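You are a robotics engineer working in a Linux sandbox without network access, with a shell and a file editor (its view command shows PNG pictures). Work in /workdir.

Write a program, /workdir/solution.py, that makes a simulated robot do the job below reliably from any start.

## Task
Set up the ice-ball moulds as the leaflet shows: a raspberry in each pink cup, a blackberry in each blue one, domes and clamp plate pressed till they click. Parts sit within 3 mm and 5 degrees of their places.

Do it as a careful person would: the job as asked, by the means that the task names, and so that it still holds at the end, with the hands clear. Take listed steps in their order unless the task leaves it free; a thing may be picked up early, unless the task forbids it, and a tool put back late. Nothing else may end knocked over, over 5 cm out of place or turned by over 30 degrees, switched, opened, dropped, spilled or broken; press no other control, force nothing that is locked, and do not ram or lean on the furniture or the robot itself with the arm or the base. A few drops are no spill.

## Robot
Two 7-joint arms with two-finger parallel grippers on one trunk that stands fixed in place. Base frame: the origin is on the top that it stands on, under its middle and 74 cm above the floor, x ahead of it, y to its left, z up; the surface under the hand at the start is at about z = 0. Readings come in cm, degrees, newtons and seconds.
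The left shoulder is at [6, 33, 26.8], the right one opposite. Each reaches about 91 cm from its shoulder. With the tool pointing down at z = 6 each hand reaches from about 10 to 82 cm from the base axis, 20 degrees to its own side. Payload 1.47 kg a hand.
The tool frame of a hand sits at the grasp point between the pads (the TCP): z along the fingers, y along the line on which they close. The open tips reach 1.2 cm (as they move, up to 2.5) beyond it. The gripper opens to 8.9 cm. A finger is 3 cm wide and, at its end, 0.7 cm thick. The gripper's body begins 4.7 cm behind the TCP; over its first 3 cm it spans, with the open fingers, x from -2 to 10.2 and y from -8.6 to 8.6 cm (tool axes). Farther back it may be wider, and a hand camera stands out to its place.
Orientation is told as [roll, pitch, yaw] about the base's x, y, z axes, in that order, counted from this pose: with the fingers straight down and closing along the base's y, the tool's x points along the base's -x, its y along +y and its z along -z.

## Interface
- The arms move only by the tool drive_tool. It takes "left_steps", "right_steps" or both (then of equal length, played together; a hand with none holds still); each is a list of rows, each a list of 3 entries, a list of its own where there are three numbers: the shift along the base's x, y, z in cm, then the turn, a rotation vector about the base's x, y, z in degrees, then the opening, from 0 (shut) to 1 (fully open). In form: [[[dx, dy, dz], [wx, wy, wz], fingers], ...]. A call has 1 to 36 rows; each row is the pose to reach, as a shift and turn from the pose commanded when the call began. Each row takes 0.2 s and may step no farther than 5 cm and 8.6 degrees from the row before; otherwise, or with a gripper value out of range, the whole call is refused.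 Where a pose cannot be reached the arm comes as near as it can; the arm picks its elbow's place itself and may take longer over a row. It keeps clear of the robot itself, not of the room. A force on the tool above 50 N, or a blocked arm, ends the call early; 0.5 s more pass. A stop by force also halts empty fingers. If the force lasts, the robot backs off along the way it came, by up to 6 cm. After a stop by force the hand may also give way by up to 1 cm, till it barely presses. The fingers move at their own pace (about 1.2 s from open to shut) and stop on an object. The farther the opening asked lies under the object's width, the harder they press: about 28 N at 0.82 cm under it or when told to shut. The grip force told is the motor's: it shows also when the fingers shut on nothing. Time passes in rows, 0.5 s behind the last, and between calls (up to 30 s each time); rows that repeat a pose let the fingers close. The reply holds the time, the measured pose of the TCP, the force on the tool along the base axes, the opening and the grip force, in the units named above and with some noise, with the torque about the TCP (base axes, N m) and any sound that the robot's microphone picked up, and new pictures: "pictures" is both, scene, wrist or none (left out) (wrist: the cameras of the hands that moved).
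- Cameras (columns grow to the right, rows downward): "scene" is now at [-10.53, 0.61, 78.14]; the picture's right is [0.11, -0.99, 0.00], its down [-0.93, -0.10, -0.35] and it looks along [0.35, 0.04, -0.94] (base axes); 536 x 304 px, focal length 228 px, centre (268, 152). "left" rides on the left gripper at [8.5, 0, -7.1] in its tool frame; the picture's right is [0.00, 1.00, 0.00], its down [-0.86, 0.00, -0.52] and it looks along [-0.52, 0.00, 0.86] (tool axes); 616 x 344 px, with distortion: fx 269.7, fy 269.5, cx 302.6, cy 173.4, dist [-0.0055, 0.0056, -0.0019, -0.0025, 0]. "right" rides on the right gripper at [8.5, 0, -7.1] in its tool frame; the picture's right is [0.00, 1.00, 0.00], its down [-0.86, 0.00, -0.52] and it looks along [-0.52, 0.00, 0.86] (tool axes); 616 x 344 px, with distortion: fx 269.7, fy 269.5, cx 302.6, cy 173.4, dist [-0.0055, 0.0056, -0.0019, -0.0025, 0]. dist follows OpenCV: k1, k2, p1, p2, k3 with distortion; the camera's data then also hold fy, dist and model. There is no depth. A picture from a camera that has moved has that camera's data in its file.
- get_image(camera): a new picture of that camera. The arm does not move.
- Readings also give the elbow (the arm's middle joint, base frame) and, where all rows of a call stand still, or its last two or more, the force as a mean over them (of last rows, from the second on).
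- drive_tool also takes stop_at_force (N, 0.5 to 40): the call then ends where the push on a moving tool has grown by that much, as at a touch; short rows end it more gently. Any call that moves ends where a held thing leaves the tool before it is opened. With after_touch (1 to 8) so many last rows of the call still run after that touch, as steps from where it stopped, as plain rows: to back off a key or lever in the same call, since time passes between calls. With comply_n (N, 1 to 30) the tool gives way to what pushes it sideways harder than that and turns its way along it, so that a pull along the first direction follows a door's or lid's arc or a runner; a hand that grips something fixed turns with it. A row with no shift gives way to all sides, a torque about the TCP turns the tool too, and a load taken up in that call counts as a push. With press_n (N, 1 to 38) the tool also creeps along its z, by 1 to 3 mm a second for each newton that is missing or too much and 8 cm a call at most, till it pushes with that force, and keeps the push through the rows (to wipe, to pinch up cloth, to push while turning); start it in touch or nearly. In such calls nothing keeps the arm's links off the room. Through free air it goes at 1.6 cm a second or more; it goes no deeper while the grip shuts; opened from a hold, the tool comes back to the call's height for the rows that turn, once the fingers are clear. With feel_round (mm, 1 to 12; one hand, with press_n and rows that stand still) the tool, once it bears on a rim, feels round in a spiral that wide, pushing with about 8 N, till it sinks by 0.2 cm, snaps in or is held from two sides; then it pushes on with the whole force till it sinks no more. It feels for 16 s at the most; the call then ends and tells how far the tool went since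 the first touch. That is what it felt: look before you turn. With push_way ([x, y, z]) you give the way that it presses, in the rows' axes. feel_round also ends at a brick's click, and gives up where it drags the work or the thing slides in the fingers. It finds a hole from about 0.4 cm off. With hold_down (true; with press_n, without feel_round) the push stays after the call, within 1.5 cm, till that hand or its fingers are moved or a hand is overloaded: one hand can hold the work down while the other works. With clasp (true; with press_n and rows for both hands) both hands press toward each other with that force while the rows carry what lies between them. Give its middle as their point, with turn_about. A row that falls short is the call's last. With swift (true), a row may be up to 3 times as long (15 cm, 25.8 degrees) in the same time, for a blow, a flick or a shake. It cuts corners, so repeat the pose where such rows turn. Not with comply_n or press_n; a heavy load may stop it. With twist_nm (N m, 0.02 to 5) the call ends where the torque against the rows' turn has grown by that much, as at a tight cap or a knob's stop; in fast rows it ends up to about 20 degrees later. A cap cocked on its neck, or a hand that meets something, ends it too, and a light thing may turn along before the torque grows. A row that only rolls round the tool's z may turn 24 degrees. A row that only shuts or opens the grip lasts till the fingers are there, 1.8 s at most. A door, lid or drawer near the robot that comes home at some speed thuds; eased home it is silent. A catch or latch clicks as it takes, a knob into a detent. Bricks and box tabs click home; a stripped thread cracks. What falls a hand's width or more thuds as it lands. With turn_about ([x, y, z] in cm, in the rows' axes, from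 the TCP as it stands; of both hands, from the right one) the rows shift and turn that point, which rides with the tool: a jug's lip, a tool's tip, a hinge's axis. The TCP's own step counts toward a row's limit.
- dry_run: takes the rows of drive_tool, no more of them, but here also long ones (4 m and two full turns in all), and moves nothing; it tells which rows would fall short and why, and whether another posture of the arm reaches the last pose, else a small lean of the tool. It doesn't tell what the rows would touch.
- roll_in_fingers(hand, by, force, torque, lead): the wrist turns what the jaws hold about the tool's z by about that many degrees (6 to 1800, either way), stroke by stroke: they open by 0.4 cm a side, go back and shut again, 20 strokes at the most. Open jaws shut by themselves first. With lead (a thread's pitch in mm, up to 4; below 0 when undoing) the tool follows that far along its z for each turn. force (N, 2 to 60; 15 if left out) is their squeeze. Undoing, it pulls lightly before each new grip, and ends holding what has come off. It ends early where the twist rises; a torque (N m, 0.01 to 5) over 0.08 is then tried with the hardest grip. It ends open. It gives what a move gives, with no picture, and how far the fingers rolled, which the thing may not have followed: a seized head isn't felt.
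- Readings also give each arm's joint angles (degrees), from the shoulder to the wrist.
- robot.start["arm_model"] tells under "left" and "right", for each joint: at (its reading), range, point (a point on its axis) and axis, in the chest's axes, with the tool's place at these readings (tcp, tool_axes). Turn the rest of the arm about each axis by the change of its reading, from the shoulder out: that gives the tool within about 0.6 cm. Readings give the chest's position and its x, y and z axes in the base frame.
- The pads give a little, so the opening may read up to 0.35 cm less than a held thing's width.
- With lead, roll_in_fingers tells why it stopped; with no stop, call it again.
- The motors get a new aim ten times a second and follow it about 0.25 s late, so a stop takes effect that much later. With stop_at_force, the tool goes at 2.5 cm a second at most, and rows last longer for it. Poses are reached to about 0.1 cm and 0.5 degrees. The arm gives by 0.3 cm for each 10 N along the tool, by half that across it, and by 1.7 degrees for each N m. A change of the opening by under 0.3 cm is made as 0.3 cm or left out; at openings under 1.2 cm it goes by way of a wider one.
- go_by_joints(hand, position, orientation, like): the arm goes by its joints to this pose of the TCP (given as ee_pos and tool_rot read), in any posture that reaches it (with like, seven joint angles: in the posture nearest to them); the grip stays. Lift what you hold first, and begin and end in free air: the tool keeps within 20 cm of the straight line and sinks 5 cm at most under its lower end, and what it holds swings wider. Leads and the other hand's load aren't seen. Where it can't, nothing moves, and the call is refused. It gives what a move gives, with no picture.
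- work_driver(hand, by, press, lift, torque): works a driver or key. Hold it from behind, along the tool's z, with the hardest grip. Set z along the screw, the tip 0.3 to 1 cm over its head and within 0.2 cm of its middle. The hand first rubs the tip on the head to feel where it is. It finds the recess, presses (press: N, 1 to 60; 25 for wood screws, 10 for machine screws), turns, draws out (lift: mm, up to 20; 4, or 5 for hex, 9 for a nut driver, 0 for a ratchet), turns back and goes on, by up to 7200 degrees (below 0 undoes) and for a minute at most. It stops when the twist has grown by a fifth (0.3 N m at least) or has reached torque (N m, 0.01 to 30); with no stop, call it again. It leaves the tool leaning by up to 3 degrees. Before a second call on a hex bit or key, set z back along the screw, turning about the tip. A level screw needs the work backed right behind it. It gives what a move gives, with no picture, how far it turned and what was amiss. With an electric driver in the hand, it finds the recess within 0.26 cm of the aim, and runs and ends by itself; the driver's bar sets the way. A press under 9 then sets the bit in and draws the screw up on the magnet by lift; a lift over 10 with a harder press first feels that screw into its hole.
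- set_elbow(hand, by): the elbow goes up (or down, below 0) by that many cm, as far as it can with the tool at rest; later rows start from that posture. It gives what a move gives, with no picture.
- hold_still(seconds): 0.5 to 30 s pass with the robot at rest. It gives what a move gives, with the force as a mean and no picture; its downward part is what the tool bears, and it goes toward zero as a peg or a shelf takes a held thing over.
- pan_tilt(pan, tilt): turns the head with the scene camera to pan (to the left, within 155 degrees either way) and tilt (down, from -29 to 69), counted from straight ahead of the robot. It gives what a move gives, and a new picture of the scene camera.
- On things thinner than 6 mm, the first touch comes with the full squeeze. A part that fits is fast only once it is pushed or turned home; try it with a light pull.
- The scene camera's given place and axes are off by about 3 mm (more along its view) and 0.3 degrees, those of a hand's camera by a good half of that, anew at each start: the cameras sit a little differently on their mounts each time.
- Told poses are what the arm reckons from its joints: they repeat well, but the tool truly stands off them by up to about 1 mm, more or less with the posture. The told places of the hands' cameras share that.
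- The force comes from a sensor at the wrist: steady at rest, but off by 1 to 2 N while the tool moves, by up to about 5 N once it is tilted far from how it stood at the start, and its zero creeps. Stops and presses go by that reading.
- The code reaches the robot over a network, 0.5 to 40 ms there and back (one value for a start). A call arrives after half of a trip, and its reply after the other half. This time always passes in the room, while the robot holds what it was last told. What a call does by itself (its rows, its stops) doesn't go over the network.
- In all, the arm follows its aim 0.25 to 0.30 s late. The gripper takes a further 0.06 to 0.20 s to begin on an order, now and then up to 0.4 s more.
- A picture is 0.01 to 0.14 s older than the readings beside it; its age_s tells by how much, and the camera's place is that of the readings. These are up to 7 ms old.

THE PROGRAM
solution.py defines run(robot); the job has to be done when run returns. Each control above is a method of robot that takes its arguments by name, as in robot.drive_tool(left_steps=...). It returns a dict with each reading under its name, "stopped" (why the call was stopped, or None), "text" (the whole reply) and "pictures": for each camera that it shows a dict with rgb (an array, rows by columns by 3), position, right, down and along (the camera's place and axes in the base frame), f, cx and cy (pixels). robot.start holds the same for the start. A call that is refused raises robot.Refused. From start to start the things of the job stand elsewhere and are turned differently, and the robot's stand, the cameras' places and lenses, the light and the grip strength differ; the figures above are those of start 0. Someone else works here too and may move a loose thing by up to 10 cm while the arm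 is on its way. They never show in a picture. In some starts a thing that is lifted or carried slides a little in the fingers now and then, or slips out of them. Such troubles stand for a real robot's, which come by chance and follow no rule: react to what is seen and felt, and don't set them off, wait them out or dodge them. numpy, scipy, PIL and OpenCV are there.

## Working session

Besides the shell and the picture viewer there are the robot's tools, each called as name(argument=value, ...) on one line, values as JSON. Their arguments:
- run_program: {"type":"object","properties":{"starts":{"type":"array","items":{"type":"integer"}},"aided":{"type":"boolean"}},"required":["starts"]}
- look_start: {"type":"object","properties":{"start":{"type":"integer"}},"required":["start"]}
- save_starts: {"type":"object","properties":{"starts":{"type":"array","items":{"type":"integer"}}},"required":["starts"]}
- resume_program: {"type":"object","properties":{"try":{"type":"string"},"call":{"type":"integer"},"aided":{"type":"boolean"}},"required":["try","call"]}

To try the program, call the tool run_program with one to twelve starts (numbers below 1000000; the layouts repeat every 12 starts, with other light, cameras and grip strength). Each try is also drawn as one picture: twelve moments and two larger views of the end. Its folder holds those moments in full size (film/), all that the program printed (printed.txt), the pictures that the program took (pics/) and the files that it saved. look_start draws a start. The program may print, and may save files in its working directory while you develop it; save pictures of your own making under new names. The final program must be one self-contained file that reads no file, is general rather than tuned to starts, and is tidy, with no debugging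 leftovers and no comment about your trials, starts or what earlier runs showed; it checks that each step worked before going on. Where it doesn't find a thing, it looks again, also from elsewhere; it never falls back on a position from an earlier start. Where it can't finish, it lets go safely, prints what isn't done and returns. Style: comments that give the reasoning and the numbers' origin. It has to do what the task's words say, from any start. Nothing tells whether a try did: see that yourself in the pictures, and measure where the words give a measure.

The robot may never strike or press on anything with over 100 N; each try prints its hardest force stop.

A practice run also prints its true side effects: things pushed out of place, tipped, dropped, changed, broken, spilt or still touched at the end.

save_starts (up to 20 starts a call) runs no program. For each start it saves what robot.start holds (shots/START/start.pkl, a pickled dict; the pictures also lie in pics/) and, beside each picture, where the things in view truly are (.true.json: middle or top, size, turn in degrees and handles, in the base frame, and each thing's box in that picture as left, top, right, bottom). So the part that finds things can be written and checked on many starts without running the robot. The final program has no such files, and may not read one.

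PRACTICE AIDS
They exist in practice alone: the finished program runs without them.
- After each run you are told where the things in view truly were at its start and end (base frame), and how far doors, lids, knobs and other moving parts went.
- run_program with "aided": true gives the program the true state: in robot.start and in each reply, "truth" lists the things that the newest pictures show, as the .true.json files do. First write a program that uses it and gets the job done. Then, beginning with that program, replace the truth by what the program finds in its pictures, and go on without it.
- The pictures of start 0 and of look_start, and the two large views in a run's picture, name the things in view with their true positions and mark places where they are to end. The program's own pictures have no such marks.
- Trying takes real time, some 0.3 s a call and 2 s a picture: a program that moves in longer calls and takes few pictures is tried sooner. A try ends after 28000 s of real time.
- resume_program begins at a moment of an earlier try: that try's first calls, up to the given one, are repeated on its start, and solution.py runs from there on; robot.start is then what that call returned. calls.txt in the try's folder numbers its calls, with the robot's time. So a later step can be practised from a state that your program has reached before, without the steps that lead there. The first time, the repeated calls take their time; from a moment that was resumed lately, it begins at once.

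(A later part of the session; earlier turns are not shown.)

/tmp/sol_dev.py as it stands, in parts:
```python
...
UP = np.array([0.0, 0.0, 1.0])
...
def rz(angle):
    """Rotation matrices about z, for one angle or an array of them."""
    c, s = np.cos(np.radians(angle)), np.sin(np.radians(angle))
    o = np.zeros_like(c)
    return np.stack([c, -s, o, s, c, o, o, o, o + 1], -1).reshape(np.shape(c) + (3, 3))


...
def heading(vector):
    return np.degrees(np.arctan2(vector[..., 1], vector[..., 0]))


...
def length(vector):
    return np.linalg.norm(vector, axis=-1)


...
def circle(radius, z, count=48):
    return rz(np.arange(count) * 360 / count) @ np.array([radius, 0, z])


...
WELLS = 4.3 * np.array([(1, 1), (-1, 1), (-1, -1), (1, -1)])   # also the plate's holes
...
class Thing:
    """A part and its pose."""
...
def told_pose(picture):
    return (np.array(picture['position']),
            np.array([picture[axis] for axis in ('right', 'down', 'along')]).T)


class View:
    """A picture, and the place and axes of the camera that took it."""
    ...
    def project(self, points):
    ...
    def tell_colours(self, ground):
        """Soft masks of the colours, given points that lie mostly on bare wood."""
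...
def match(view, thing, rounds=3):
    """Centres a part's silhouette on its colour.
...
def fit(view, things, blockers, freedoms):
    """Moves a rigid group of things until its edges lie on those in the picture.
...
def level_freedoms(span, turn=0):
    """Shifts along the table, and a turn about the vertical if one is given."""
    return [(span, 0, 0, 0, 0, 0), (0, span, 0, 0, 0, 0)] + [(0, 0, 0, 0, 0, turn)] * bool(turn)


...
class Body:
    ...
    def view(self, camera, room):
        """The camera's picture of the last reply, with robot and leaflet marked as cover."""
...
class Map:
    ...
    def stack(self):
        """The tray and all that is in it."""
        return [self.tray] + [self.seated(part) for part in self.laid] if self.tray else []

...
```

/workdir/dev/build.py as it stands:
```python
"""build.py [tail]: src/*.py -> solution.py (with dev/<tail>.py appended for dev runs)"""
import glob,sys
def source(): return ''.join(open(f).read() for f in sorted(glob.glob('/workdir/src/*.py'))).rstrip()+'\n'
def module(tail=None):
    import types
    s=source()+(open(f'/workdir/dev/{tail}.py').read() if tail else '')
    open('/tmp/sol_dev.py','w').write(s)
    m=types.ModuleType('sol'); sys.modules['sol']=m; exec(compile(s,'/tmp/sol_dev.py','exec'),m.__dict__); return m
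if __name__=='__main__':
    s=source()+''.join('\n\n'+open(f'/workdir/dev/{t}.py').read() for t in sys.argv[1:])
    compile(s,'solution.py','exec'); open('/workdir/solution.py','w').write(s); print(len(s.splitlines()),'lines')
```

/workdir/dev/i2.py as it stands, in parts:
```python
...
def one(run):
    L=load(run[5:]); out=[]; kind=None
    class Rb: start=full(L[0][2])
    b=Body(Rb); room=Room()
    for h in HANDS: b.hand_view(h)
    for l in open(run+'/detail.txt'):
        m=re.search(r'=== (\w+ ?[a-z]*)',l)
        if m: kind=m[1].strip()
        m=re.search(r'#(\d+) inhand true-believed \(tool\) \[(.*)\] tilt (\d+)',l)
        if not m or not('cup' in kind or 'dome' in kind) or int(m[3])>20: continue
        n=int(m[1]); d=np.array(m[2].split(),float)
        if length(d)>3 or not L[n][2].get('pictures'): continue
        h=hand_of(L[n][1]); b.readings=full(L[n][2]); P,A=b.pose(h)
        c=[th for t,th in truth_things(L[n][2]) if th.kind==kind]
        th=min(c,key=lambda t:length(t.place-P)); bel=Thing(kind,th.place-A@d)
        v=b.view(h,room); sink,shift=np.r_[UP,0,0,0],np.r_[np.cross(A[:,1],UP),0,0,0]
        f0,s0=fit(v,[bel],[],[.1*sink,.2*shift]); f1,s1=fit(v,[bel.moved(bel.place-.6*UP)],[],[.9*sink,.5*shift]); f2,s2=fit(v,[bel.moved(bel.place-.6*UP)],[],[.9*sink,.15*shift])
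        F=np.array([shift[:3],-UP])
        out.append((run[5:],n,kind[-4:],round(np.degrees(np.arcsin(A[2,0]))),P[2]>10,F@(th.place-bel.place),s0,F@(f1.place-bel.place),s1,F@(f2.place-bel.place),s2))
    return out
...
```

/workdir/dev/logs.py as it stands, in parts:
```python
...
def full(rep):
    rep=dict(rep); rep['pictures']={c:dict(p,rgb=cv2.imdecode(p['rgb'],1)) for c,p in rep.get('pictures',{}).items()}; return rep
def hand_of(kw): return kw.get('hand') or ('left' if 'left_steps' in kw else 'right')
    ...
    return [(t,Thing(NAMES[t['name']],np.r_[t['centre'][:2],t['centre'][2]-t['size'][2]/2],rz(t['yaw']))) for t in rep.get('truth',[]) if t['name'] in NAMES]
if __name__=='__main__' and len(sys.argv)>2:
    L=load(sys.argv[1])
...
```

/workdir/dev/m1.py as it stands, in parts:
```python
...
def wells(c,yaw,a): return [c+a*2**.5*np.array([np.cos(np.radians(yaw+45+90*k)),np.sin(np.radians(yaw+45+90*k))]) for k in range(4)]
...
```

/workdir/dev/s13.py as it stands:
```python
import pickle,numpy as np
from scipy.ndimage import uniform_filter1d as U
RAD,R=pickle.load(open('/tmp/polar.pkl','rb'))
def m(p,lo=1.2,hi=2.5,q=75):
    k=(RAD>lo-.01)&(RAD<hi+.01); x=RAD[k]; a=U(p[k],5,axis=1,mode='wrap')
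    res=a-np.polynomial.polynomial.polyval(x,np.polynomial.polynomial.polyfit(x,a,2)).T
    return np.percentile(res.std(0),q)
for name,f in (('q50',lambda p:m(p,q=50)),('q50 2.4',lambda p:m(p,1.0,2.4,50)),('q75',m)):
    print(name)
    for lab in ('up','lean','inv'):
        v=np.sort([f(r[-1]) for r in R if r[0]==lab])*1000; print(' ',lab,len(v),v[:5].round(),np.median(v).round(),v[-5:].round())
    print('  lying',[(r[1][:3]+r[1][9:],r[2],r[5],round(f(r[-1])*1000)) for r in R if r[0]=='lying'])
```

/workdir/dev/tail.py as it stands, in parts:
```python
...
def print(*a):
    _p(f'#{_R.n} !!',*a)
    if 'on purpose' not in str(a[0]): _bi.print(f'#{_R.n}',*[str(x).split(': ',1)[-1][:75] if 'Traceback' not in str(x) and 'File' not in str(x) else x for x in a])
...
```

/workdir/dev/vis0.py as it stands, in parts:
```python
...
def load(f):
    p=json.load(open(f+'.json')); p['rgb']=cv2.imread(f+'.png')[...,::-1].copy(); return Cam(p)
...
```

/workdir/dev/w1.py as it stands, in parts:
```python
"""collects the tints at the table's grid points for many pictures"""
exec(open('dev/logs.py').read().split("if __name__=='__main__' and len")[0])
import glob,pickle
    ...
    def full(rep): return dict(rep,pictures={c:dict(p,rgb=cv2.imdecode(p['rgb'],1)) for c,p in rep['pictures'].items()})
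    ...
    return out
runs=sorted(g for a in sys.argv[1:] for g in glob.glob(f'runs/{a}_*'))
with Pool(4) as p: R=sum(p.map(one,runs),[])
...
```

View /workdir/view/a.png

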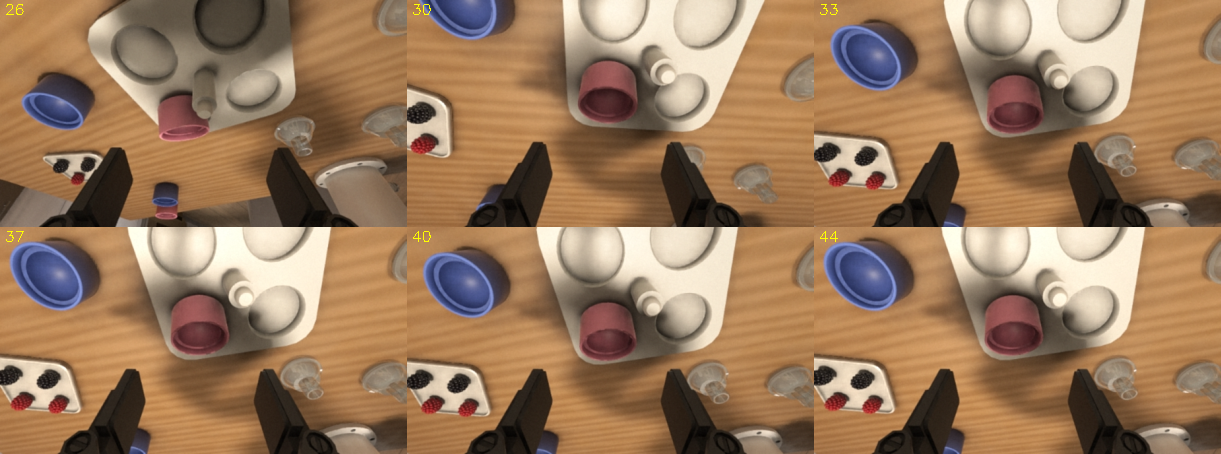

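```bash
cd /workdir; cat > dev/s14.py <<'E'
import sys,glob,json,numpy as np,cv2
sys.path.insert(0,'/workdir/dev'); import build; S=build.module(); globals().update(vars(S))
tray=Thing('tray',np.array([42.5,17.9,0]),rz(131.)); wells=tray.place+np.c_[WELLS,np.full(4,.4)]@tray.axes.T
def val(view,cup,lo=1.2,hi=2.51):
    radii=np.arange(lo,hi,.05); sp=cup.place+np.stack([circle(r,3.6) for r in radii])@cup.axes.T
    c,r=np.moveaxis(view.project(sp),-1,0); l=np.log(6+map_coordinates(view.tones[...,0],[r,c],order=1))
    sq=np.polyfit(radii,uniform_filter1d(l,5,mode='wrap'),2,full=True)[1]; return np.sqrt(np.percentile(sq,[50,75,90])/len(radii))
T=[]
for n in(30,33,37,40,44):
    f=f'runs/055_start131/pics/{n:03d}_left'; p=json.load(open(f+'.json')); p['rgb']=cv2.imread(f+'.png')[...,::-1]; v=View(p,*told_pose(p),.1); v.tell_colours(tray.place+circle(15,0,200))
    for z in(.4,1.52):
        c=match(v,Thing('pink cup',np.r_[wells[wells[:,1].argmax(),:2],z])); c,s=fit(v,[c],[],level_freedoms(1.))
        print(n,z,c.place.round(2),round(s,2),(val(v,c)*1000).round(1))
        if z==.4:
            m=v.project(c.place+3*UP); im=cv2.warpAffine(np.uint8(v.rgb[...,::-1]),np.c_[np.eye(2)*2.2,130-m*2.2],(260,260),flags=cv2.INTER_CUBIC); T.append(np.uint8(255*(im/255)**.6))
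print(wells.round(1)); cv2.imwrite('view/a.png',np.hstack(T))
E
python3 dev/s14.py; python3 dev/s13.py | head -5 | cut -c1-600
```

```text
30 0.4 [43.56 22.89  0.4 ] 0.46 [ 9.6 16.1 23. ]
30 1.52 [43.5  22.95  1.52] 0.43 [40.3 52.7 64.1]
33 0.4 [43.7 22.7  0.4] 0.39 [ 8.  10.8 16. ]
33 1.52 [43.45 23.1   1.52] 0.42 [37.  72.9 87.4]
37 0.4 [43.58 22.93  0.4 ] 0.53 [ 8.7 12.  17. ]
37 1.52 [43.58 22.98  1.52] 0.42 [ 26.6  74.8 102.2]
40 0.4 [43.74 22.72  0.4 ] 0.45 [ 6.6 11.2 13.9]
40 1.52 [43.61 22.94  1.52] 0.45 [25.9 69.6 90.9]
44 0.4 [43.58 22.89  0.4 ] 0.49 [ 8.  12.4 19. ]
44 1.52 [43.56 23.    1.52] 0.43 [27.6 72.7 98. ]
[[36.4 18.3  0.4]
 [42.1 11.8  0.4]
 [48.6 17.5  0.4]
 [42.9 24.   0.4]]
q50
  up 246 [21. 25. 25. 27. 27.] 72.0 [125. 126. 127. 135. 138.]
  lean 14 [29. 43. 44. 49. 60.] 66.0 [ 78.  79.  97. 118. 232.]
  inv 5 [2. 3. 4. 5. 6.] 4.0 [2. 3. 4. 5. 6.]
  lying [('0386', 77, 0.13, 7), ('0386', 85, -0.0, 3), ('0386', 100, 0.06, 5), ('0386', 109, 0.37, 4), ('0386', 117, 0.33, 16), ('0386', 126, 0.26, 13), ('0386', 134, 0.17, 13), ('0386', 142, 0.62, 6), ('0386', 149, 0.05, 10), ('0392', 98, 0.31, 7), ('0392', 104, 0.78, 29), ('04110', 145, 0.19, 5), ('04110', 151, 0.78, 6), ('04110', 204, 0.38, 5), ('04110', 207, 0.78, 6), ('04569', 111, 0.53, 9), ('04569', 114, 0.78, 7)]
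```

View /workdir/view/a.png

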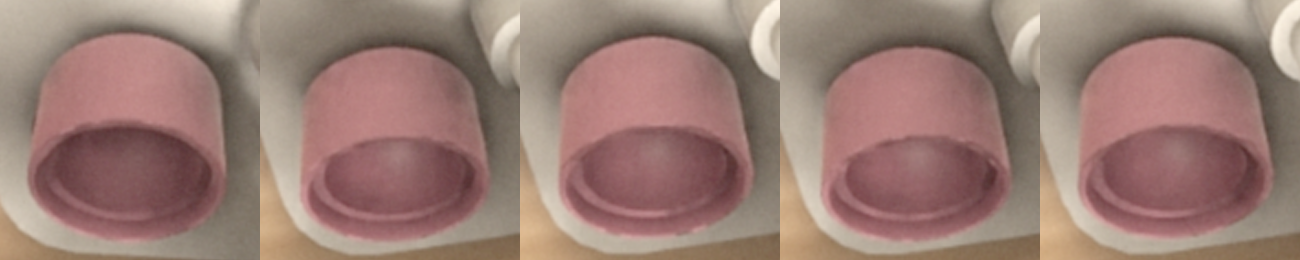

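```bash
cd /workdir; cat > dev/q12.py <<'E'
"""berries that topple or shift after they were seated"""
exec(open('dev/logs.py').read().split("if __name__=='__main__' and len")[0])
import glob,re
tot=0
for run in sorted(g for a in sys.argv[1:] for g in glob.glob(f'runs/{a}_*')):
    L=load(run[5:]); D=open(run+'/detail.txt').read(); steps=[(int(a),b) for a,b in re.findall(r'#(\d+) t=\d+ === (\w+)',D)]
    state={}
    for n,(name,kw,r) in enumerate(L):
        if isinstance(r,str) or not r.get('pictures') or 'truth' not in r: continue
        cups=[t for t in r['truth'] if 'cup' in t['name'] and abs(t['centre'][2]-2.2)<.11]
        tray=[t for t in r['truth'] if 'tray' in t['name']]
        if not tray: continue
        for b in r['truth']:
            if 'large' in b['name'] and 2<b['centre'][2]<2.5:
                c=[c for c in cups if length(np.subtract(c['centre'],b['centre'])[:2])<1]
                if not c: continue
                k=int(((heading(np.subtract(c[0]['centre'],tray[0]['centre']))-tray[0]['yaw'])%360)//90); d=np.subtract(b['centre'],c[0]['centre'])[:2].round(1)
                if k in state and abs(state[k][1]-b.get('tilt',0))>8: print(run[5:],b['name'][6:],state[k],'->',n,b['tilt'],d,[s for s in steps if s[0]<n][-1],'steps',sum(s[0]<n for s in steps))
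                state[k]=(n,b.get('tilt',0),d)
    tot+=sum(v[0]>steps[-1][0] for v in state.values())
print('seen during the last step',tot)
E
python3 dev/q12.py 035 037 045 051 053 054
```

```text
035_start40 blackberry (257, 44, array([0.4, 0.4])) -> 265 64 [0.  0.4] (244, 'dome') steps 9
035_start41 blackberry (309, 64, array([-0.2,  0.4])) -> 318 73 [-0.2  0.3] (296, 'dome') steps 10
035_start45 blackberry (393, 50, array([ 0. , -0.6])) -> 402 16 [0.1 0.2] (372, 'dome') steps 12
035_start47 blackberry (312, 40, array([0.5, 0.1])) -> 321 51 [ 0.6 -0.1] (298, 'dome') steps 12
045_start60 blackberry (335, 64, array([0., 0.])) -> 344 81 [0.2 0.3] (317, 'dome') steps 12
053_start104 blackberry (342, 64, array([0.2, 0.4])) -> 351 94 [0.1 0. ] (328, 'dome') steps 12
053_start106 raspberry (268, 64, array([0., 0.])) -> 277 94 [ 0.1 -0.1] (253, 'dome') steps 9
053_start106 raspberry (312, 64, array([ 0.1, -0.1])) -> 321 78 [0.3 0.1] (299, 'dome') steps 11
seen during the last step 266
```

```bash
cd /workdir; python3 dev/build.py tail
```

```text
2153 lines
```

run_program(starts=[125,126,127], aided=true)

```text
start 125: the program ran to its end; ended at 734 s after 429 calls; force stops 0; side effects: none; picture: runs/056_start125/film.png
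truly, at the start (base frame, cm): white mould tray middle [29.7, -16.6, 3.5], turned -45.0 degrees; pink mould cup middle [14.8, -25.2, 1.8], turned 5.0 degrees; large raspberry middle [7.1, 14.1, 1.6], turned -44.0 degrees; pink mould cup middle [2.6, -12.0, 1.8], turned -49.0 degrees; large raspberry middle [10.8, 10.4, 1.6], turned 6.0 degrees; blue mould cup middle [12.0, -6.5, 1.8], turned 52.0 degrees; large blackberry middle [14.5, 14.1, 1.6], turned 56.0 degrees; blue mould cup middle [23.8, -2.9, 1.8], turned -52.0 degrees; large blackberry middle [10.8, 17.8, 1.6], turned 106.0 degrees; frosted dome middle [35.7, -31.9, 2.3], turned -115.0 degrees; frosted dome middle [25.1, -44.6, 2.3], turned 150.0 degrees; frosted dome middle [48.1, -32.3, 2.3], turned 147.0 degrees; frosted dome middle [53.5, -25.4, 2.3], turned 34.0 degrees; teal clamp plate middle [52.7, -54.7, 1.7], turned -80.0 degrees; leaflet middle [52.5, 5.0, 13.3], turned -36.0 degrees
truly, at the end (base frame, cm): white mould tray middle [29.7, -16.7, 3.5], turned -45.0 degrees; pink mould cup middle [23.6, -16.7, 2.2], turned 36.0 degrees; large raspberry middle [23.6, -16.8, 2.1], turned 124.0 degrees; pink mould cup middle [35.9, -16.7, 2.2], turned 104.0 degrees; large raspberry middle [35.9, -16.7, 2.3], turned 156.0 degrees; blue mould cup middle [29.7, -22.8, 2.2], turned 7.0 degrees; large blackberry middle [29.6, -22.8, 2.3], turned -118.0 degrees; blue mould cup middle [29.8, -10.6, 2.2], turned 8.0 degrees; large blackberry middle [29.8, -10.6, 2.3], turned 90.0 degrees; frosted dome middle [23.6, -16.7, 5.6], turned -146.0 degrees; frosted dome middle [29.7, -22.8, 5.6], turned -165.0 degrees; frosted dome middle [29.8, -10.6, 5.6], turned -168.0 degrees; frosted dome middle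 [35.9, -16.7, 5.6], turned 64.0 degrees; teal clamp plate middle [29.7, -16.7, 7.7], turned -47.0 degrees
#42 the hand was stopped on its way down to the pink cup
#48 the pink cup is not where it was seen
#167 the left arm was stopped on its way: stopped (left hand): the held thing le
#429 END t=734 cpu 73

start 126: the program ran to its end; ended at 714 s after 424 calls; force stops 0; side effects: none; picture: runs/056_start126/film.png
truly, at the start (base frame, cm): white mould tray middle [35.3, 14.4, 3.5], turned -39.0 degrees; pink mould cup middle [24.0, 31.7, 1.8], turned 105.0 degrees; large raspberry middle [53.6, 55.0, 1.6], turned -155.0 degrees; pink mould cup middle [54.3, 32.0, 1.8], turned -63.0 degrees; large raspberry middle [48.9, 52.7, 1.6], turned -105.0 degrees; blue mould cup middle [47.4, 25.3, 1.8], turned 67.0 degrees; large blackberry middle [51.1, 48.0, 1.6], turned -55.0 degrees; blue mould cup middle [31.7, 38.6, 1.8], turned -74.0 degrees; large blackberry middle [55.8, 50.3, 1.6], turned -5.0 degrees; frosted dome middle [14.5, -4.8, 2.3], turned 53.0 degrees; frosted dome middle [12.6, 22.4, 2.3], turned 156.0 degrees; frosted dome middle [1.5, 13.8, 2.3], turned -21.0 degrees; frosted dome middle [21.6, 2.4, 2.3], turned 110.0 degrees; teal clamp plate middle [5.4, -13.7, 1.7], turned -54.0 degrees; leaflet middle [60.9, 4.8, 13.3], turned -124.0 degrees; square berry dish middle [52.4, 51.5, 0.5], turned -155.0 degrees
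truly, at the end (base frame, cm): white mould tray middle [35.3, 14.4, 3.5], turned -39.0 degrees; pink mould cup middle [34.7, 20.6, 2.2], turned -161.0 degrees; pink mould cup middle [36.1, 8.4, 2.2], turned -147.0 degrees; large raspberry middle [36.1, 8.5, 2.3], turned 154.0 degrees; blue mould cup middle [41.4, 15.1, 2.2], turned 89.0 degrees; large blackberry middle [41.4, 15.1, 2.3], turned -55.0 degrees; blue mould cup middle [29.3, 13.7, 2.2], turned -23.0 degrees; frosted dome middle [41.4, 15.1, 5.6], turned 105.0 degrees; frosted dome middle [29.3, 13.7, 5.6], turned 132.0 degrees; frosted dome middle [34.7, 20.6, 5.6], turned -60.0 degrees; frosted dome middle [36.1, 8.4, 5.6], turned 131.0 degrees; teal clamp plate middle [35.3, 14.4, 7.7], turned -39.0 degrees
#91 the blue cup is not in the fingers
#101 the blue cup is not in the fingers
#398 the clamp plate is not in the fingers
#424 END t=714 cpu 48

start 127: the program ran to its end; ended at 649 s after 382 calls; force stops 0; side effects: none; picture: runs/056_start127/film.png
truly, at the start (base frame, cm): white mould tray middle [29.0, -7.6, 3.5], turned 79.0 degrees; pink mould cup middle [18.8, 36.1, 1.8], turned -120.0 degrees; large raspberry middle [24.0, 24.1, 1.6], turned -90.0 degrees; pink mould cup middle [11.2, -11.0, 1.8], turned -77.0 degrees; large raspberry middle [24.0, 18.9, 1.6], turned -40.0 degrees; blue mould cup middle [49.3, 8.8, 1.8], turned -68.0 degrees; large blackberry middle [29.2, 18.9, 1.6], turned 10.0 degrees; blue mould cup middle [3.4, 20.4, 1.8], turned -121.0 degrees; large blackberry middle [29.2, 24.1, 1.6], turned 60.0 degrees; frosted dome middle [25.7, -24.6, 2.3], turned 120.0 degrees; frosted dome middle [35.6, -23.8, 2.3], turned 171.0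 degrees; frosted dome middle [36.2, -51.8, 2.3], turned -36.0 degrees; leaflet middle [59.1, -24.1, 13.3], turned -69.0 degrees; square berry dish middle [26.6, 21.5, 0.5], turned -90.0 degrees
truly, at the end (base frame, cm): white mould tray middle [29.8, -7.1, 3.5], turned 79.0 degrees; pink mould cup middle [26.4, -2.0, 2.2], turned 18.0 degrees; large raspberry middle [33.2, -12.1, 2.3], turned 143.0 degrees; pink mould cup middle [33.2, -12.0, 2.2], turned -43.0 degrees; large raspberry middle [26.5, -2.0, 2.3], turned -65.0 degrees; blue mould cup middle [34.8, -3.6, 2.2], turned -79.0 degrees; large blackberry middle [24.9, -10.5, 2.3], turned 48.0 degrees; blue mould cup middle [24.9, -10.5, 2.2], turned -29.0 degrees; large blackberry middle [34.8, -3.5, 2.3], turned 43.0 degrees; frosted dome middle [26.4, -2.0, 5.6], turned 154.0 degrees; frosted dome middle [24.9, -10.5, 5.6], turned 92.0 degrees; frosted dome middle [33.2, -12.0, 5.6], turned 172.0 degrees; frosted dome middle [34.8, -3.6, 5.6], turned 44.0 degrees; teal clamp plate middle [29.8, -7.1, 7.7], turned -101.0 degrees
#382 END t=649 cpu 43
```

```bash
cd /workdir && cp dev/final_055.py solution.py && cmp dev/final_055.py solution.py && echo same && wc -l solution.py && python3 -m py_compile solution.py && echo compiles && grep -n "open(\|pickle\|truth\|np.load\|imread\|imwrite\|\.save(" solution.py; ls; ls -t tries 2>/dev/null | head
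```

```text
same
2080 solution.py
compiles
__pycache__
dev
pics
runs
shots
solution.py
src
start0
view
```

```bash
cd /workdir && sed -n 1,420p solution.py
```

```text
"""Sets up the ice-ball moulds in the leaflet's order: cups, berries, domes, clamp plate.

The head and hand cameras first map the table.  Each part is then looked at from close by, picked
up, set down by sight and touch, and checked; a step that goes wrong starts over.  Long moves are
planned in joint space, since the robot itself does not keep clear of the room.

Lengths are in cm, angles in degrees, forces in N; places are in the base frame.
"""
from contextlib import suppress
from dataclasses import dataclass, field, replace
from itertools import product

import cv2
import numpy as np
from scipy.ndimage import map_coordinates, maximum_filter, uniform_filter1d
from scipy.optimize import least_squares
from scipy.spatial.transform import Rotation

HANDS = ('left', 'right')
UP = np.array([0.0, 0.0, 1.0])
FINGERS_DOWN = np.diag([-1.0, 1.0, -1.0])   # tool axes at roll = pitch = yaw = 0
FULL_WIDTH = 8.88                           # the gripper's width at opening 1


class Trouble(Exception):
    """A step did not go as planned; the text says what was seen or felt."""


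class Blocked(Trouble):
    """The work cannot be done from this side, but may be from another."""


class Misfit(Blocked):
    """The part does not go in as it is held; it has to be put back and taken anew."""


class NotFound(Trouble):
    """A search of the whole table did not find what is needed."""


def rz(angle):
    """Rotation matrices about z, for one angle or an array of them."""
    c, s = np.cos(np.radians(angle)), np.sin(np.radians(angle))
    o = np.zeros_like(c)
    return np.stack([c, -s, o, s, c, o, o, o, o + 1], -1).reshape(np.shape(c) + (3, 3))


def ry(angle):
    """Rotation matrices about y, for one angle or an array of them."""
    c, s = np.cos(np.radians(angle)), np.sin(np.radians(angle))
    o = np.zeros_like(c)
    return np.stack([c, o, s, o, o + 1, o, -s, o, c], -1).reshape(np.shape(c) + (3, 3))


def turned(vector):
    """The rotation matrix of a rotation vector in degrees."""
    return Rotation.from_rotvec(vector, degrees=True).as_matrix()


def tool_axes(yaw, tilt):
    """Tool axes with a level closing line; a positive tilt raises the camera's side."""
    return rz(yaw) @ ry(tilt) @ FINGERS_DOWN


def heading(vector):
    return np.degrees(np.arctan2(vector[..., 1], vector[..., 0]))


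def wrapped(angle, period=360):
    return (angle + period / 2) % period - period / 2


def length(vector):
    return np.linalg.norm(vector, axis=-1)


def ramp(value, zero, one):
    """0 at `zero`, 1 at `one`, linear between and level outside: a soft threshold."""
    return np.clip((value - zero) / (one - zero), 0, 1)


def lattice(*ranges):
    """All combinations of the given values, one in each row."""
    return np.stack(np.meshgrid(*ranges, indexing='ij'), -1).reshape(-1, len(ranges))


def circle(radius, z, count=48):
    return rz(np.arange(count) * 360 / count) @ np.array([radius, 0, z])


# ---------------------------------------------------------------------------------------------
# The parts.  Sizes were measured in close-up pictures and by touch.  A part's own frame has its
# origin in the middle of its underside.

@dataclass(frozen=True)
class Shape:
    drums: tuple          # (x, y, radius, bottom, top) of drums that together hold the part
    solids: tuple = ()    # drums that lie inside it and so hide what is behind them
    rings: tuple = ()     # (x, y, radius, z) of round edges that show in pictures
    walls: tuple = ()     # (radius, bottom, top) of round walls, whose outline shows
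    lines: tuple = ()     # (from, to) of straight edges, each with a twin at -y
    slab: tuple = ()      # (half side, corner radius, top) of a square base
    spot: tuple = ()      # seen from above: (height, radius inside it, ring of radii outside it)
    patch: tuple = ()     # (height, radius) of a ring on it that shows when it is in its place
    tips: float = 0       # height of the lowest point of the fingers as they hold it
    width: float = 0      # what the gripper then reads
    gape: float = 0       # the opening with which the fingers come down round it
    lean: float = 0       # the tilt that the hand should have at least
    roll: float = 0       # lying on its side: the angle of its axis from the vertical,
    waist: float = 0      # and how far along that axis it is taken


WELLS = 4.3 * np.array([(1, 1), (-1, 1), (-1, -1), (1, -1)])   # also the plate's holes
WELL_FLOOR = 0.4     # the heights at which the parts end: a cup in its well,
BERRY_SEAT = 1.1     # a berry in the cup's bowl,
DOME_SEAT = 3.3      # a dome that has clicked into its cup,
PLATE_SEAT = 6.0     # and the plate on the shoulder of the post
DISH_FLOOR = 0.4
# A berry has to fall the last bit, and the further it falls, the more it rolls.  Upright fingers
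# stop on the ledge in the cup; leaning by 35 degrees or more, their corner fits into the bowl.
LEDGE_REACH, BOWL_REACH = 3.45, 2.55

TRAY = Shape(drums=tuple((x, y, 5.1, 0, 1.5) for x, y in WELLS * 1.1)
             + ((0, 0, 1.05, 0, 6.0), (0, 0, 0.7, 0, 7.1)),
             solids=((0, 0, 1.0, 1.5, 5.95),),
             rings=tuple((x, y, 3.14, 1.52) for x, y in WELLS), slab=(8.79, 3.13, 1.52),
             spot=(1.0, 8.0, 12.0, 14.0))
CUP = Shape(drums=((0, 0, 2.9, 0, 3.6),), solids=((0, 0, 2.85, 0, 3.5),),
            rings=((0, 0, 2.9, 3.55), (0, 0, 2.65, 3.58), (0, 0, 2.9, 0)),
            walls=((2.9, 0.3, 3.3),),
            spot=(1.8, 2.7, 3.9, 4.9), patch=(3.0, 2.5), tips=1.3, width=5.76, gape=7.5)
# A berry's sides are steep up to 1.55.  It is taken high on them, so that it hangs low in the cup.
BERRY = Shape(drums=((0, 0, 1.15, 0, 2.3),),
              spot=(1.15, 0.9, 1.5, 2.1), patch=(1.4, 0.55), tips=1.0, width=2.1, gape=3.7,
              lean=35)
DOME = Shape(drums=((0, 0, 2.8, 0.3, 0.95), (0, 0, 2.4, 0, 1.7), (0, 0, 1.9, 0, 2.7),
                    (0, 0, 1.1, 0, 4.6)),
             solids=((0, 0, 2.45, 0, 0.7), (0, 0, 1.8, 0, 2.6), (0, 0, 1.0, 0, 4.3)),
             rings=((0, 0, 2.82, 0.81), (0, 0, 2.48, 0.92), (0, 0, 1.05, 4.45)),
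             walls=((1.1, 3.0, 4.3),),
             spot=(1.1, 2.5, 3.6, 4.6), patch=(2.4, 1.6), tips=2.85, width=2.17, gape=4.4)
PLATE = Shape(drums=tuple((x, y, 3.4, 0, 0.4) for x, y in WELLS * 0.85) + ((0, 0, 1.4, 0, 3.4),),
              solids=((0, 0, 1.3, 0.4, 3.3),),
              rings=tuple((x, y, 1.28, 0.4) for x, y in WELLS) + ((0, 0, 1.2, 3.4),),
              slab=(6.28, 2.05, 0.4),
              spot=(0.4, 6.0, 8.5, 10.0), patch=(0.4, 4.0), tips=0.75, width=2.79, gape=5.0)
# The fully open fingers, in the tool frame: the tip, the outer side in two steps, and the pad.
FINGERS = Shape(drums=(), lines=(((1.5, 4.68, 1.03), (1.5, 5.15, 1.03)),
                                 ((1.5, 5.24, 0.9), (1.5, 5.24, -0.4)),
                                 ((1.5, 5.33, -0.9), (1.5, 5.33, -2.3)),
                                 ((1.1, 4.455, 1.0), (-0.9, 4.455, 1.0)),
                                 ((-1.5, 4.49, 0.3), (-1.5, 4.49, -1.7))))

# A cup or dome that has fallen over rests on its widest ring, and is taken across that.
UPRIGHT, LYING, INVERTED = 'upright', 'on its side', 'upside down'
ON_SIDE = {CUP: replace(CUP, roll=90, waist=1.8, solids=((0, 0, 2.85, 0.05, 2.9),),
                        rings=CUP.rings + ((0, 0, 2.2, 2.95),)),
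           DOME: replace(DOME, roll=117, waist=0.8, width=5.55, gape=7.5,
                         rings=DOME.rings + ((0, 0, 2.5, -0.02), (0, 0, 1.85, 2.7)))}

SHAPES = {'tray': TRAY, 'pink cup': CUP, 'blue cup': CUP, 'raspberry': BERRY,
          'blackberry': BERRY, 'dome': DOME, 'clamp plate': PLATE, 'fingers': FINGERS}
COUNTS = {'tray': 1, 'pink cup': 2, 'blue cup': 2, 'raspberry': 2, 'blackberry': 2, 'dome': 4,
          'clamp plate': 1}


def drum_hull(drum):
    x, y, radius, bottom, top = drum
    return np.vstack([circle(radius, bottom, 16), circle(radius, top, 16)]) + (x, y, 0)


@dataclass(eq=False)
class Thing:
    """A part and its pose."""
    kind: str
    place: np.ndarray
    axes: np.ndarray = field(default_factory=lambda: np.eye(3))
    score: float = 1.0      # how clearly it showed, 0 to 1
    doubt: float = 0.1      # how far off its place may be
    perched: bool = False   # whether it has fallen onto the tray or the plate
    stance: str = UPRIGHT

    @property
    def toppled(self):
        return self.stance == LYING

    @property
    def shape(self):
        return ON_SIDE[SHAPES[self.kind]] if self.toppled else SHAPES[self.kind]

    @property
    def yaw(self):
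        return heading(self.axes[:, 1]) - 90

    @property
    def middle(self):
        return self.place + self.shape.spot[0] * self.axes[:, 2]

    def moved(self, place, axes=None):
        return replace(self, place=place, axes=self.axes if axes is None else axes)

    def upright(self):
        """The part as it would stand here."""
        stood = self.moved(self.middle * (1, 1, 0), np.eye(3)) if self.toppled else self
        return replace(stood, stance=UPRIGHT)

    def on_side(self, yaw):
        """The part as it would lie here with its top toward that side."""
        shape = ON_SIDE[SHAPES[self.kind]]
        axes = rz(yaw) @ ry(shape.roll)
        place = np.r_[(self.middle - shape.spot[0] * axes[:, 2])[:2], 2.92]
        return replace(self, place=place, axes=axes, stance=LYING)

    def drums(self, which):
        if self.toppled:   # one drum round it all
            return [np.r_[self.middle[:2], 3.4, 0, 5.8]] * (which == 'drums')
        drums = np.array(getattr(self.shape, which), float).reshape(-1, 5)
        drums[:, :2] = drums[:, :2] @ self.axes[:2, :2].T + self.place[:2]
        drums[:, 3:] += self.place[2]
        return list(drums)

    def hulls(self):
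        """Corner points of the convex pieces that make up the part."""
        shape = self.shape
        if shape is BERRY:
            pieces = [np.vstack([circle(1.12 * np.cos(a), 1.15 + 1.15 * np.sin(a), 12)
                                 for a in np.radians([-90, -55, -20, 20, 55, 90])])]
        else:
            pieces = [drum_hull(drum) for drum in shape.drums[4 * bool(shape.slab):]]
        if shape.slab:
            half, corner, top = shape.slab
            pieces.append(np.vstack([drum_hull((x, y, corner, 0, top))
                                     for x, y in np.sign(WELLS) * (half - corner)]))
        return [piece @ self.axes.T + self.place for piece in pieces]

    def outline(self, eye):
        """Points on the edges that the eye may see, and the edges' directions there."""
        shape, eye = self.shape, (eye - self.place) @ self.axes
        points, along = [], []
        for x, y, radius, z in shape.rings:
            ring = circle(radius, 0, int(16 + 12 * radius))
            points.append(ring + (x, y, z))
            along.append(np.cross(UP, ring) / radius)
        for radius, bottom, top in shape.walls:
            aside = np.degrees(np.arccos(min(1, radius / length(eye[:2]))))
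            for spoke in rz(heading(eye) + np.array([-aside, aside]))[..., 0]:
                points.append(radius * spoke + np.outer(np.arange(bottom, top, 0.3), UP))
                along.append(np.tile(UP, (len(points[-1]), 1)))
        for ends in shape.lines:
            for start, end in (np.array(ends), np.multiply(ends, (1, -1, 1))):
                points.append(np.linspace(start, end, 8))
                along.append(np.tile((end - start) / length(end - start), (8, 1)))
        if shape is BERRY:
            frame = np.linalg.svd((eye - 1.15 * UP)[None])[2][[1, 2, 0]]
            points.append(circle(1.08, 0.08, 36) @ frame + 1.15 * UP)
            along.append(np.cross(UP, circle(1, 0, 36)) @ frame)
        if shape.slab:
            half, corner, top = shape.slab
            steps = np.arange(corner - half, half - corner, 0.4)
            arc = circle(1, 0, 40)[1:10]
            side = np.vstack([np.c_[0 * steps + half, steps, 0 * steps],
                              corner * arc + (half - corner, half - corner, 0)])
            outward = np.vstack([np.tile((1, 0, 0), (len(steps), 1)), arc])
            for quarter in rz(np.arange(4) * 90.0):
                edge, normal = side @ quarter.T, outward @ quarter.T
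                # The foot of a side shows only where that side faces the eye.
                facing = ((eye - edge) * normal).sum(-1) > 0.15 * length(eye - edge)
                points += [edge + top * UP, edge[facing]]
                along += [np.cross(UP, normal), np.cross(UP, normal[facing])]
        return np.vstack(points) @ self.axes.T + self.place, np.vstack(along) @ self.axes.T


def in_frame(thing, place, axes):
    """The thing with its pose given in another frame."""
    return thing.moved((thing.place - place) @ axes, axes.T @ thing.axes)


def from_frame(thing, place, axes):
    return thing.moved(place + axes @ thing.place, axes @ thing.axes)


def drums_of(things, which='drums'):
    return [drum for thing in things for drum in thing.drums(which)]


def hulls_of(things):
    return [hull for thing in things for hull in thing.hulls()]


# ---------------------------------------------------------------------------------------------
# The arms.  For clearance, all that moves is a set of balls (x, y, z, radius) and all that stands
# is a set of upright drums (x, y, radius, bottom, top).  Sizes were measured in pictures.

# Shoulder to elbow, elbow to wrist and wrist to TCP with all joints at zero (from arm_model).
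UPPER_ARM = np.array([5.25, 0, 29.3])
FOREARM = np.array([-7.75, 0, 34.25])
WRIST = np.array([-7.6, 0, 24.7])

# The right arm's links, each in the frame after its joint; the left arm is the mirror image.
LINK_BALLS = [
    [(0, 0, z, 5.0) for z in (-22, -18, -13.5, -9, -4.5, 0)],
    [(0, 7, 0, 5.0), (0, 8, 6, 4.8), (0, 7, 12, 4.8), (0, 4, 15.5, 4.9), (0, 0, 15, 4.8),
     (0, 0, 19, 4.8)],
    [(-5.25, 0, -7, 4.6), (-3, 0, -3, 4.8), (0, 0.5, 0, 5.2)],
    [(0, -7.5, 0, 4.8), (-4, -7.5, 4, 4.8), (-7.75, -6.5, 8, 4.8), (-7.75, -1, 11, 4.6),
     (-7.75, 0, 15, 4.4), (-7.75, 0, 20, 4.2)],
    [(0, 0, -11, 4.2), (0, -4, -8, 3.8), (0, -6, -4, 3.5), (0, -5, 0, 3.8)],
    [(0, 0, 0, 4.2), (-4, 1, -2, 4.2), (-7.6, 0, -3, 4.2), (-7.6, 0, 3, 4.2), (-7.6, 0, 8, 4.0)]]

# Gripper body, the box on its back, the camera and its strut, in the tool frame.
HAND_BALLS = [(0, -2.8, -7, 2.5), (0, 0, -7, 2.4), (0, 2.8, -7, 2.5), (0, -1.8, -10.5, 3.4),
              (0, 1.8, -10.5, 3.4), (0, 0, -13.5, 3.9), (-3.8, 0, -9.2, 2.3),
              (5.8, 0, -11, 1.8), (9.2, 0, -8.1, 2.2)]

# The head's mast: foot, flat bracket with a disc at its rear, and the pole that leans back.
MAST = ([(0, 0, 5, 0, 7), (0, 0, 3, 7, 10.5), (-8.5, 0, 3.5, 8.5, 10.5)]
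        + [(x, 0, 2.9, 8.5, 10.5) for x in (-5.5, -2.8, 2.5, 4.8)]
        + [(-0.25 * (z - 10), 0, 2.7, z - 2, z + 2) for z in range(12, 72, 4)]
        + [(-15, 0, 9, 70, 86)])

# Joints 2 to 6 with the arm drawn in to within 26 cm of its column.
TUCKED = (-50, 0, 115, 0, 120)


def tip_reach(width):
    """How far the finger tips stand beyond the TCP: they swing on links 5.5 cm long."""
    return np.sqrt(5.5 ** 2 - (width / 2 - 0.9) ** 2) - 3.0


def finger_balls(width):
    """A finger is 3 wide, 0.7 thick at the tip and 1.25 behind it; the knuckle bulges out."""
    y, z, knuckle = width / 2, tip_reach(width), 4.3 + 0.33 * width
    one = np.array([(x, y + 0.35, z - 0.35, 0.35) for x in (-1.2, 0, 1.2)]
                   + [(x, y + 0.62, z - back, 0.65) for x in (-0.9, 0.9) for back in (1.7, 3)]
                   + [(0, y + 1.2, z - 4.6, 1.3), (0, (y + 1.2 + knuckle) / 2, z - 6, 1.4),
                      (0, knuckle, z - 7.4, 1.5)])
    return np.vstack([one, one * [1, -1, 1, 1]])


class Arm:
    """Kinematics of one arm; every method also takes arrays of postures."""

    def __init__(self, start, name):
        model = start['arm_model'][name]
        side = np.sign(model['axis'][0][2])
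        self.name = name
        self.shoulder = np.add(model['point'][0], start['chest position'])
        self.sign = np.array([side, 1, side, 1, side, 1, side])
        self.low, self.high = np.array(model['range'], float).T
        self.low[1] = -60   # go_by_joints leans the upper arm no further back, whatever its range
        self.links = [np.array(balls, float) * [1, side, 1, 1] for balls in LINK_BALLS]
        # The flange that the arm stands on, and the plugs behind it.
        x, y = self.shoulder[:2]
        self.foot = [(x, y, 6.4, 0, 1.5), (x - 6.5, y, 3, 0, 6)]

    def frames(self, q):
        """Origins and axes after each joint; the last frame is the tool's."""
        q = np.asarray(q, float) * self.sign
        axes = [rz(q[..., 0])]
        for joint in range(1, 7):
            axes.append(axes[-1] @ (ry if joint % 2 else rz)(q[..., joint]))
        axes[6] = axes[6] * [-1, -1, 1]
        elbow = self.shoulder + axes[2] @ UPPER_ARM
        wrist = elbow + axes[3] @ FOREARM
        shoulder = np.broadcast_to(self.shoulder, elbow.shape)
        return [shoulder, shoulder, elbow, elbow, wrist, wrist, wrist + axes[5] @ WRIST], axes

    def tool(self, q):
        origins, axes = self.frames(q)
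        return origins[6], axes[6]

    def centres(self, q, on_tool):
        """Centres of the links' balls, followed by those of the given balls on the tool."""
        origins, axes = self.frames(q)
        return np.concatenate([origin[..., None, :] + balls[:, :3] @ np.swapaxes(frame, -1, -2)
                               for origin, frame, balls
                               in zip(origins, axes, self.links + [on_tool])], -2)

    def balls(self, q, width):
        on_tool = np.vstack([HAND_BALLS, finger_balls(width)])
        return np.c_[self.centres(q, on_tool), np.vstack(self.links + [on_tool])[:, 3]]

    def solve(self, q, place, axes, rounds=8):
        """The postures next to q that reach the poses (damped least squares), and which do."""
        lever = 25.0   # weighs 25 cm like one radian
        for step in range(rounds + 1):
            origins, frames = self.frames(q)
            twist = np.cross(frames[6], axes, axis=-2).sum(-1) / 2
            error = np.concatenate([(place - origins[6]) / lever, twist], -1)
            if step == rounds:
                aligned = (frames[6] * axes).sum((-1, -2)) > 2.9
                return q, aligned & (length(error) < 0.003)
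            spins = [frames[j][..., 1 if j % 2 else 2] * self.sign[j] for j in range(7)]
            columns = np.stack([np.concatenate([np.cross(spin, origins[6] - origin) / lever,
                                                spin], -1)
                                for spin, origin in zip(spins, origins)], -1)
            rows = np.swapaxes(columns, -1, -2)
            change = rows @ np.linalg.solve(columns @ rows + 0.002 * np.eye(6), error[..., None])
            change = np.degrees(change[..., 0])
            change /= np.maximum(1, np.abs(change).max(-1, keepdims=True) / 25)
            q = np.clip(q + change, self.low + 5, self.high - 5)

    def postures(self, places, axes):
        """Several postures for each pose: elbow up or to either side, wrist plain or flipped.

        Returns the postures and, for each, the number of its pose.
        """
        seeds = [(0, 10, 0, 110, 0, 60, 0)]
        for s in (1, -1):
            seeds += [(35 * s, 20, -40 * s, 110, 15 * s, 60, 0),
                      (70 * s, 45, -80 * s, 120, 50 * s, 70, 0),
                      (25 * s, 50, -30 * s, 155, 130 * s, -40, 0),
                      (0, 40, 0, 160, 160 * s, -25, 0)]
        index = np.repeat(np.arange(len(places)), len(seeds))
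        places, axes = places[index], axes[index]
        q = np.tile(np.array(seeds, float), (len(index) // len(seeds), 1))
        q[:, 0] += heading(places - 20 * axes[..., 2] - self.shoulder)
        q *= self.sign
        roll = heading((axes[:, None, :, 0] @ self.tool(q)[1])[:, 0])
        q[:, 6] = roll * self.sign[6]
```

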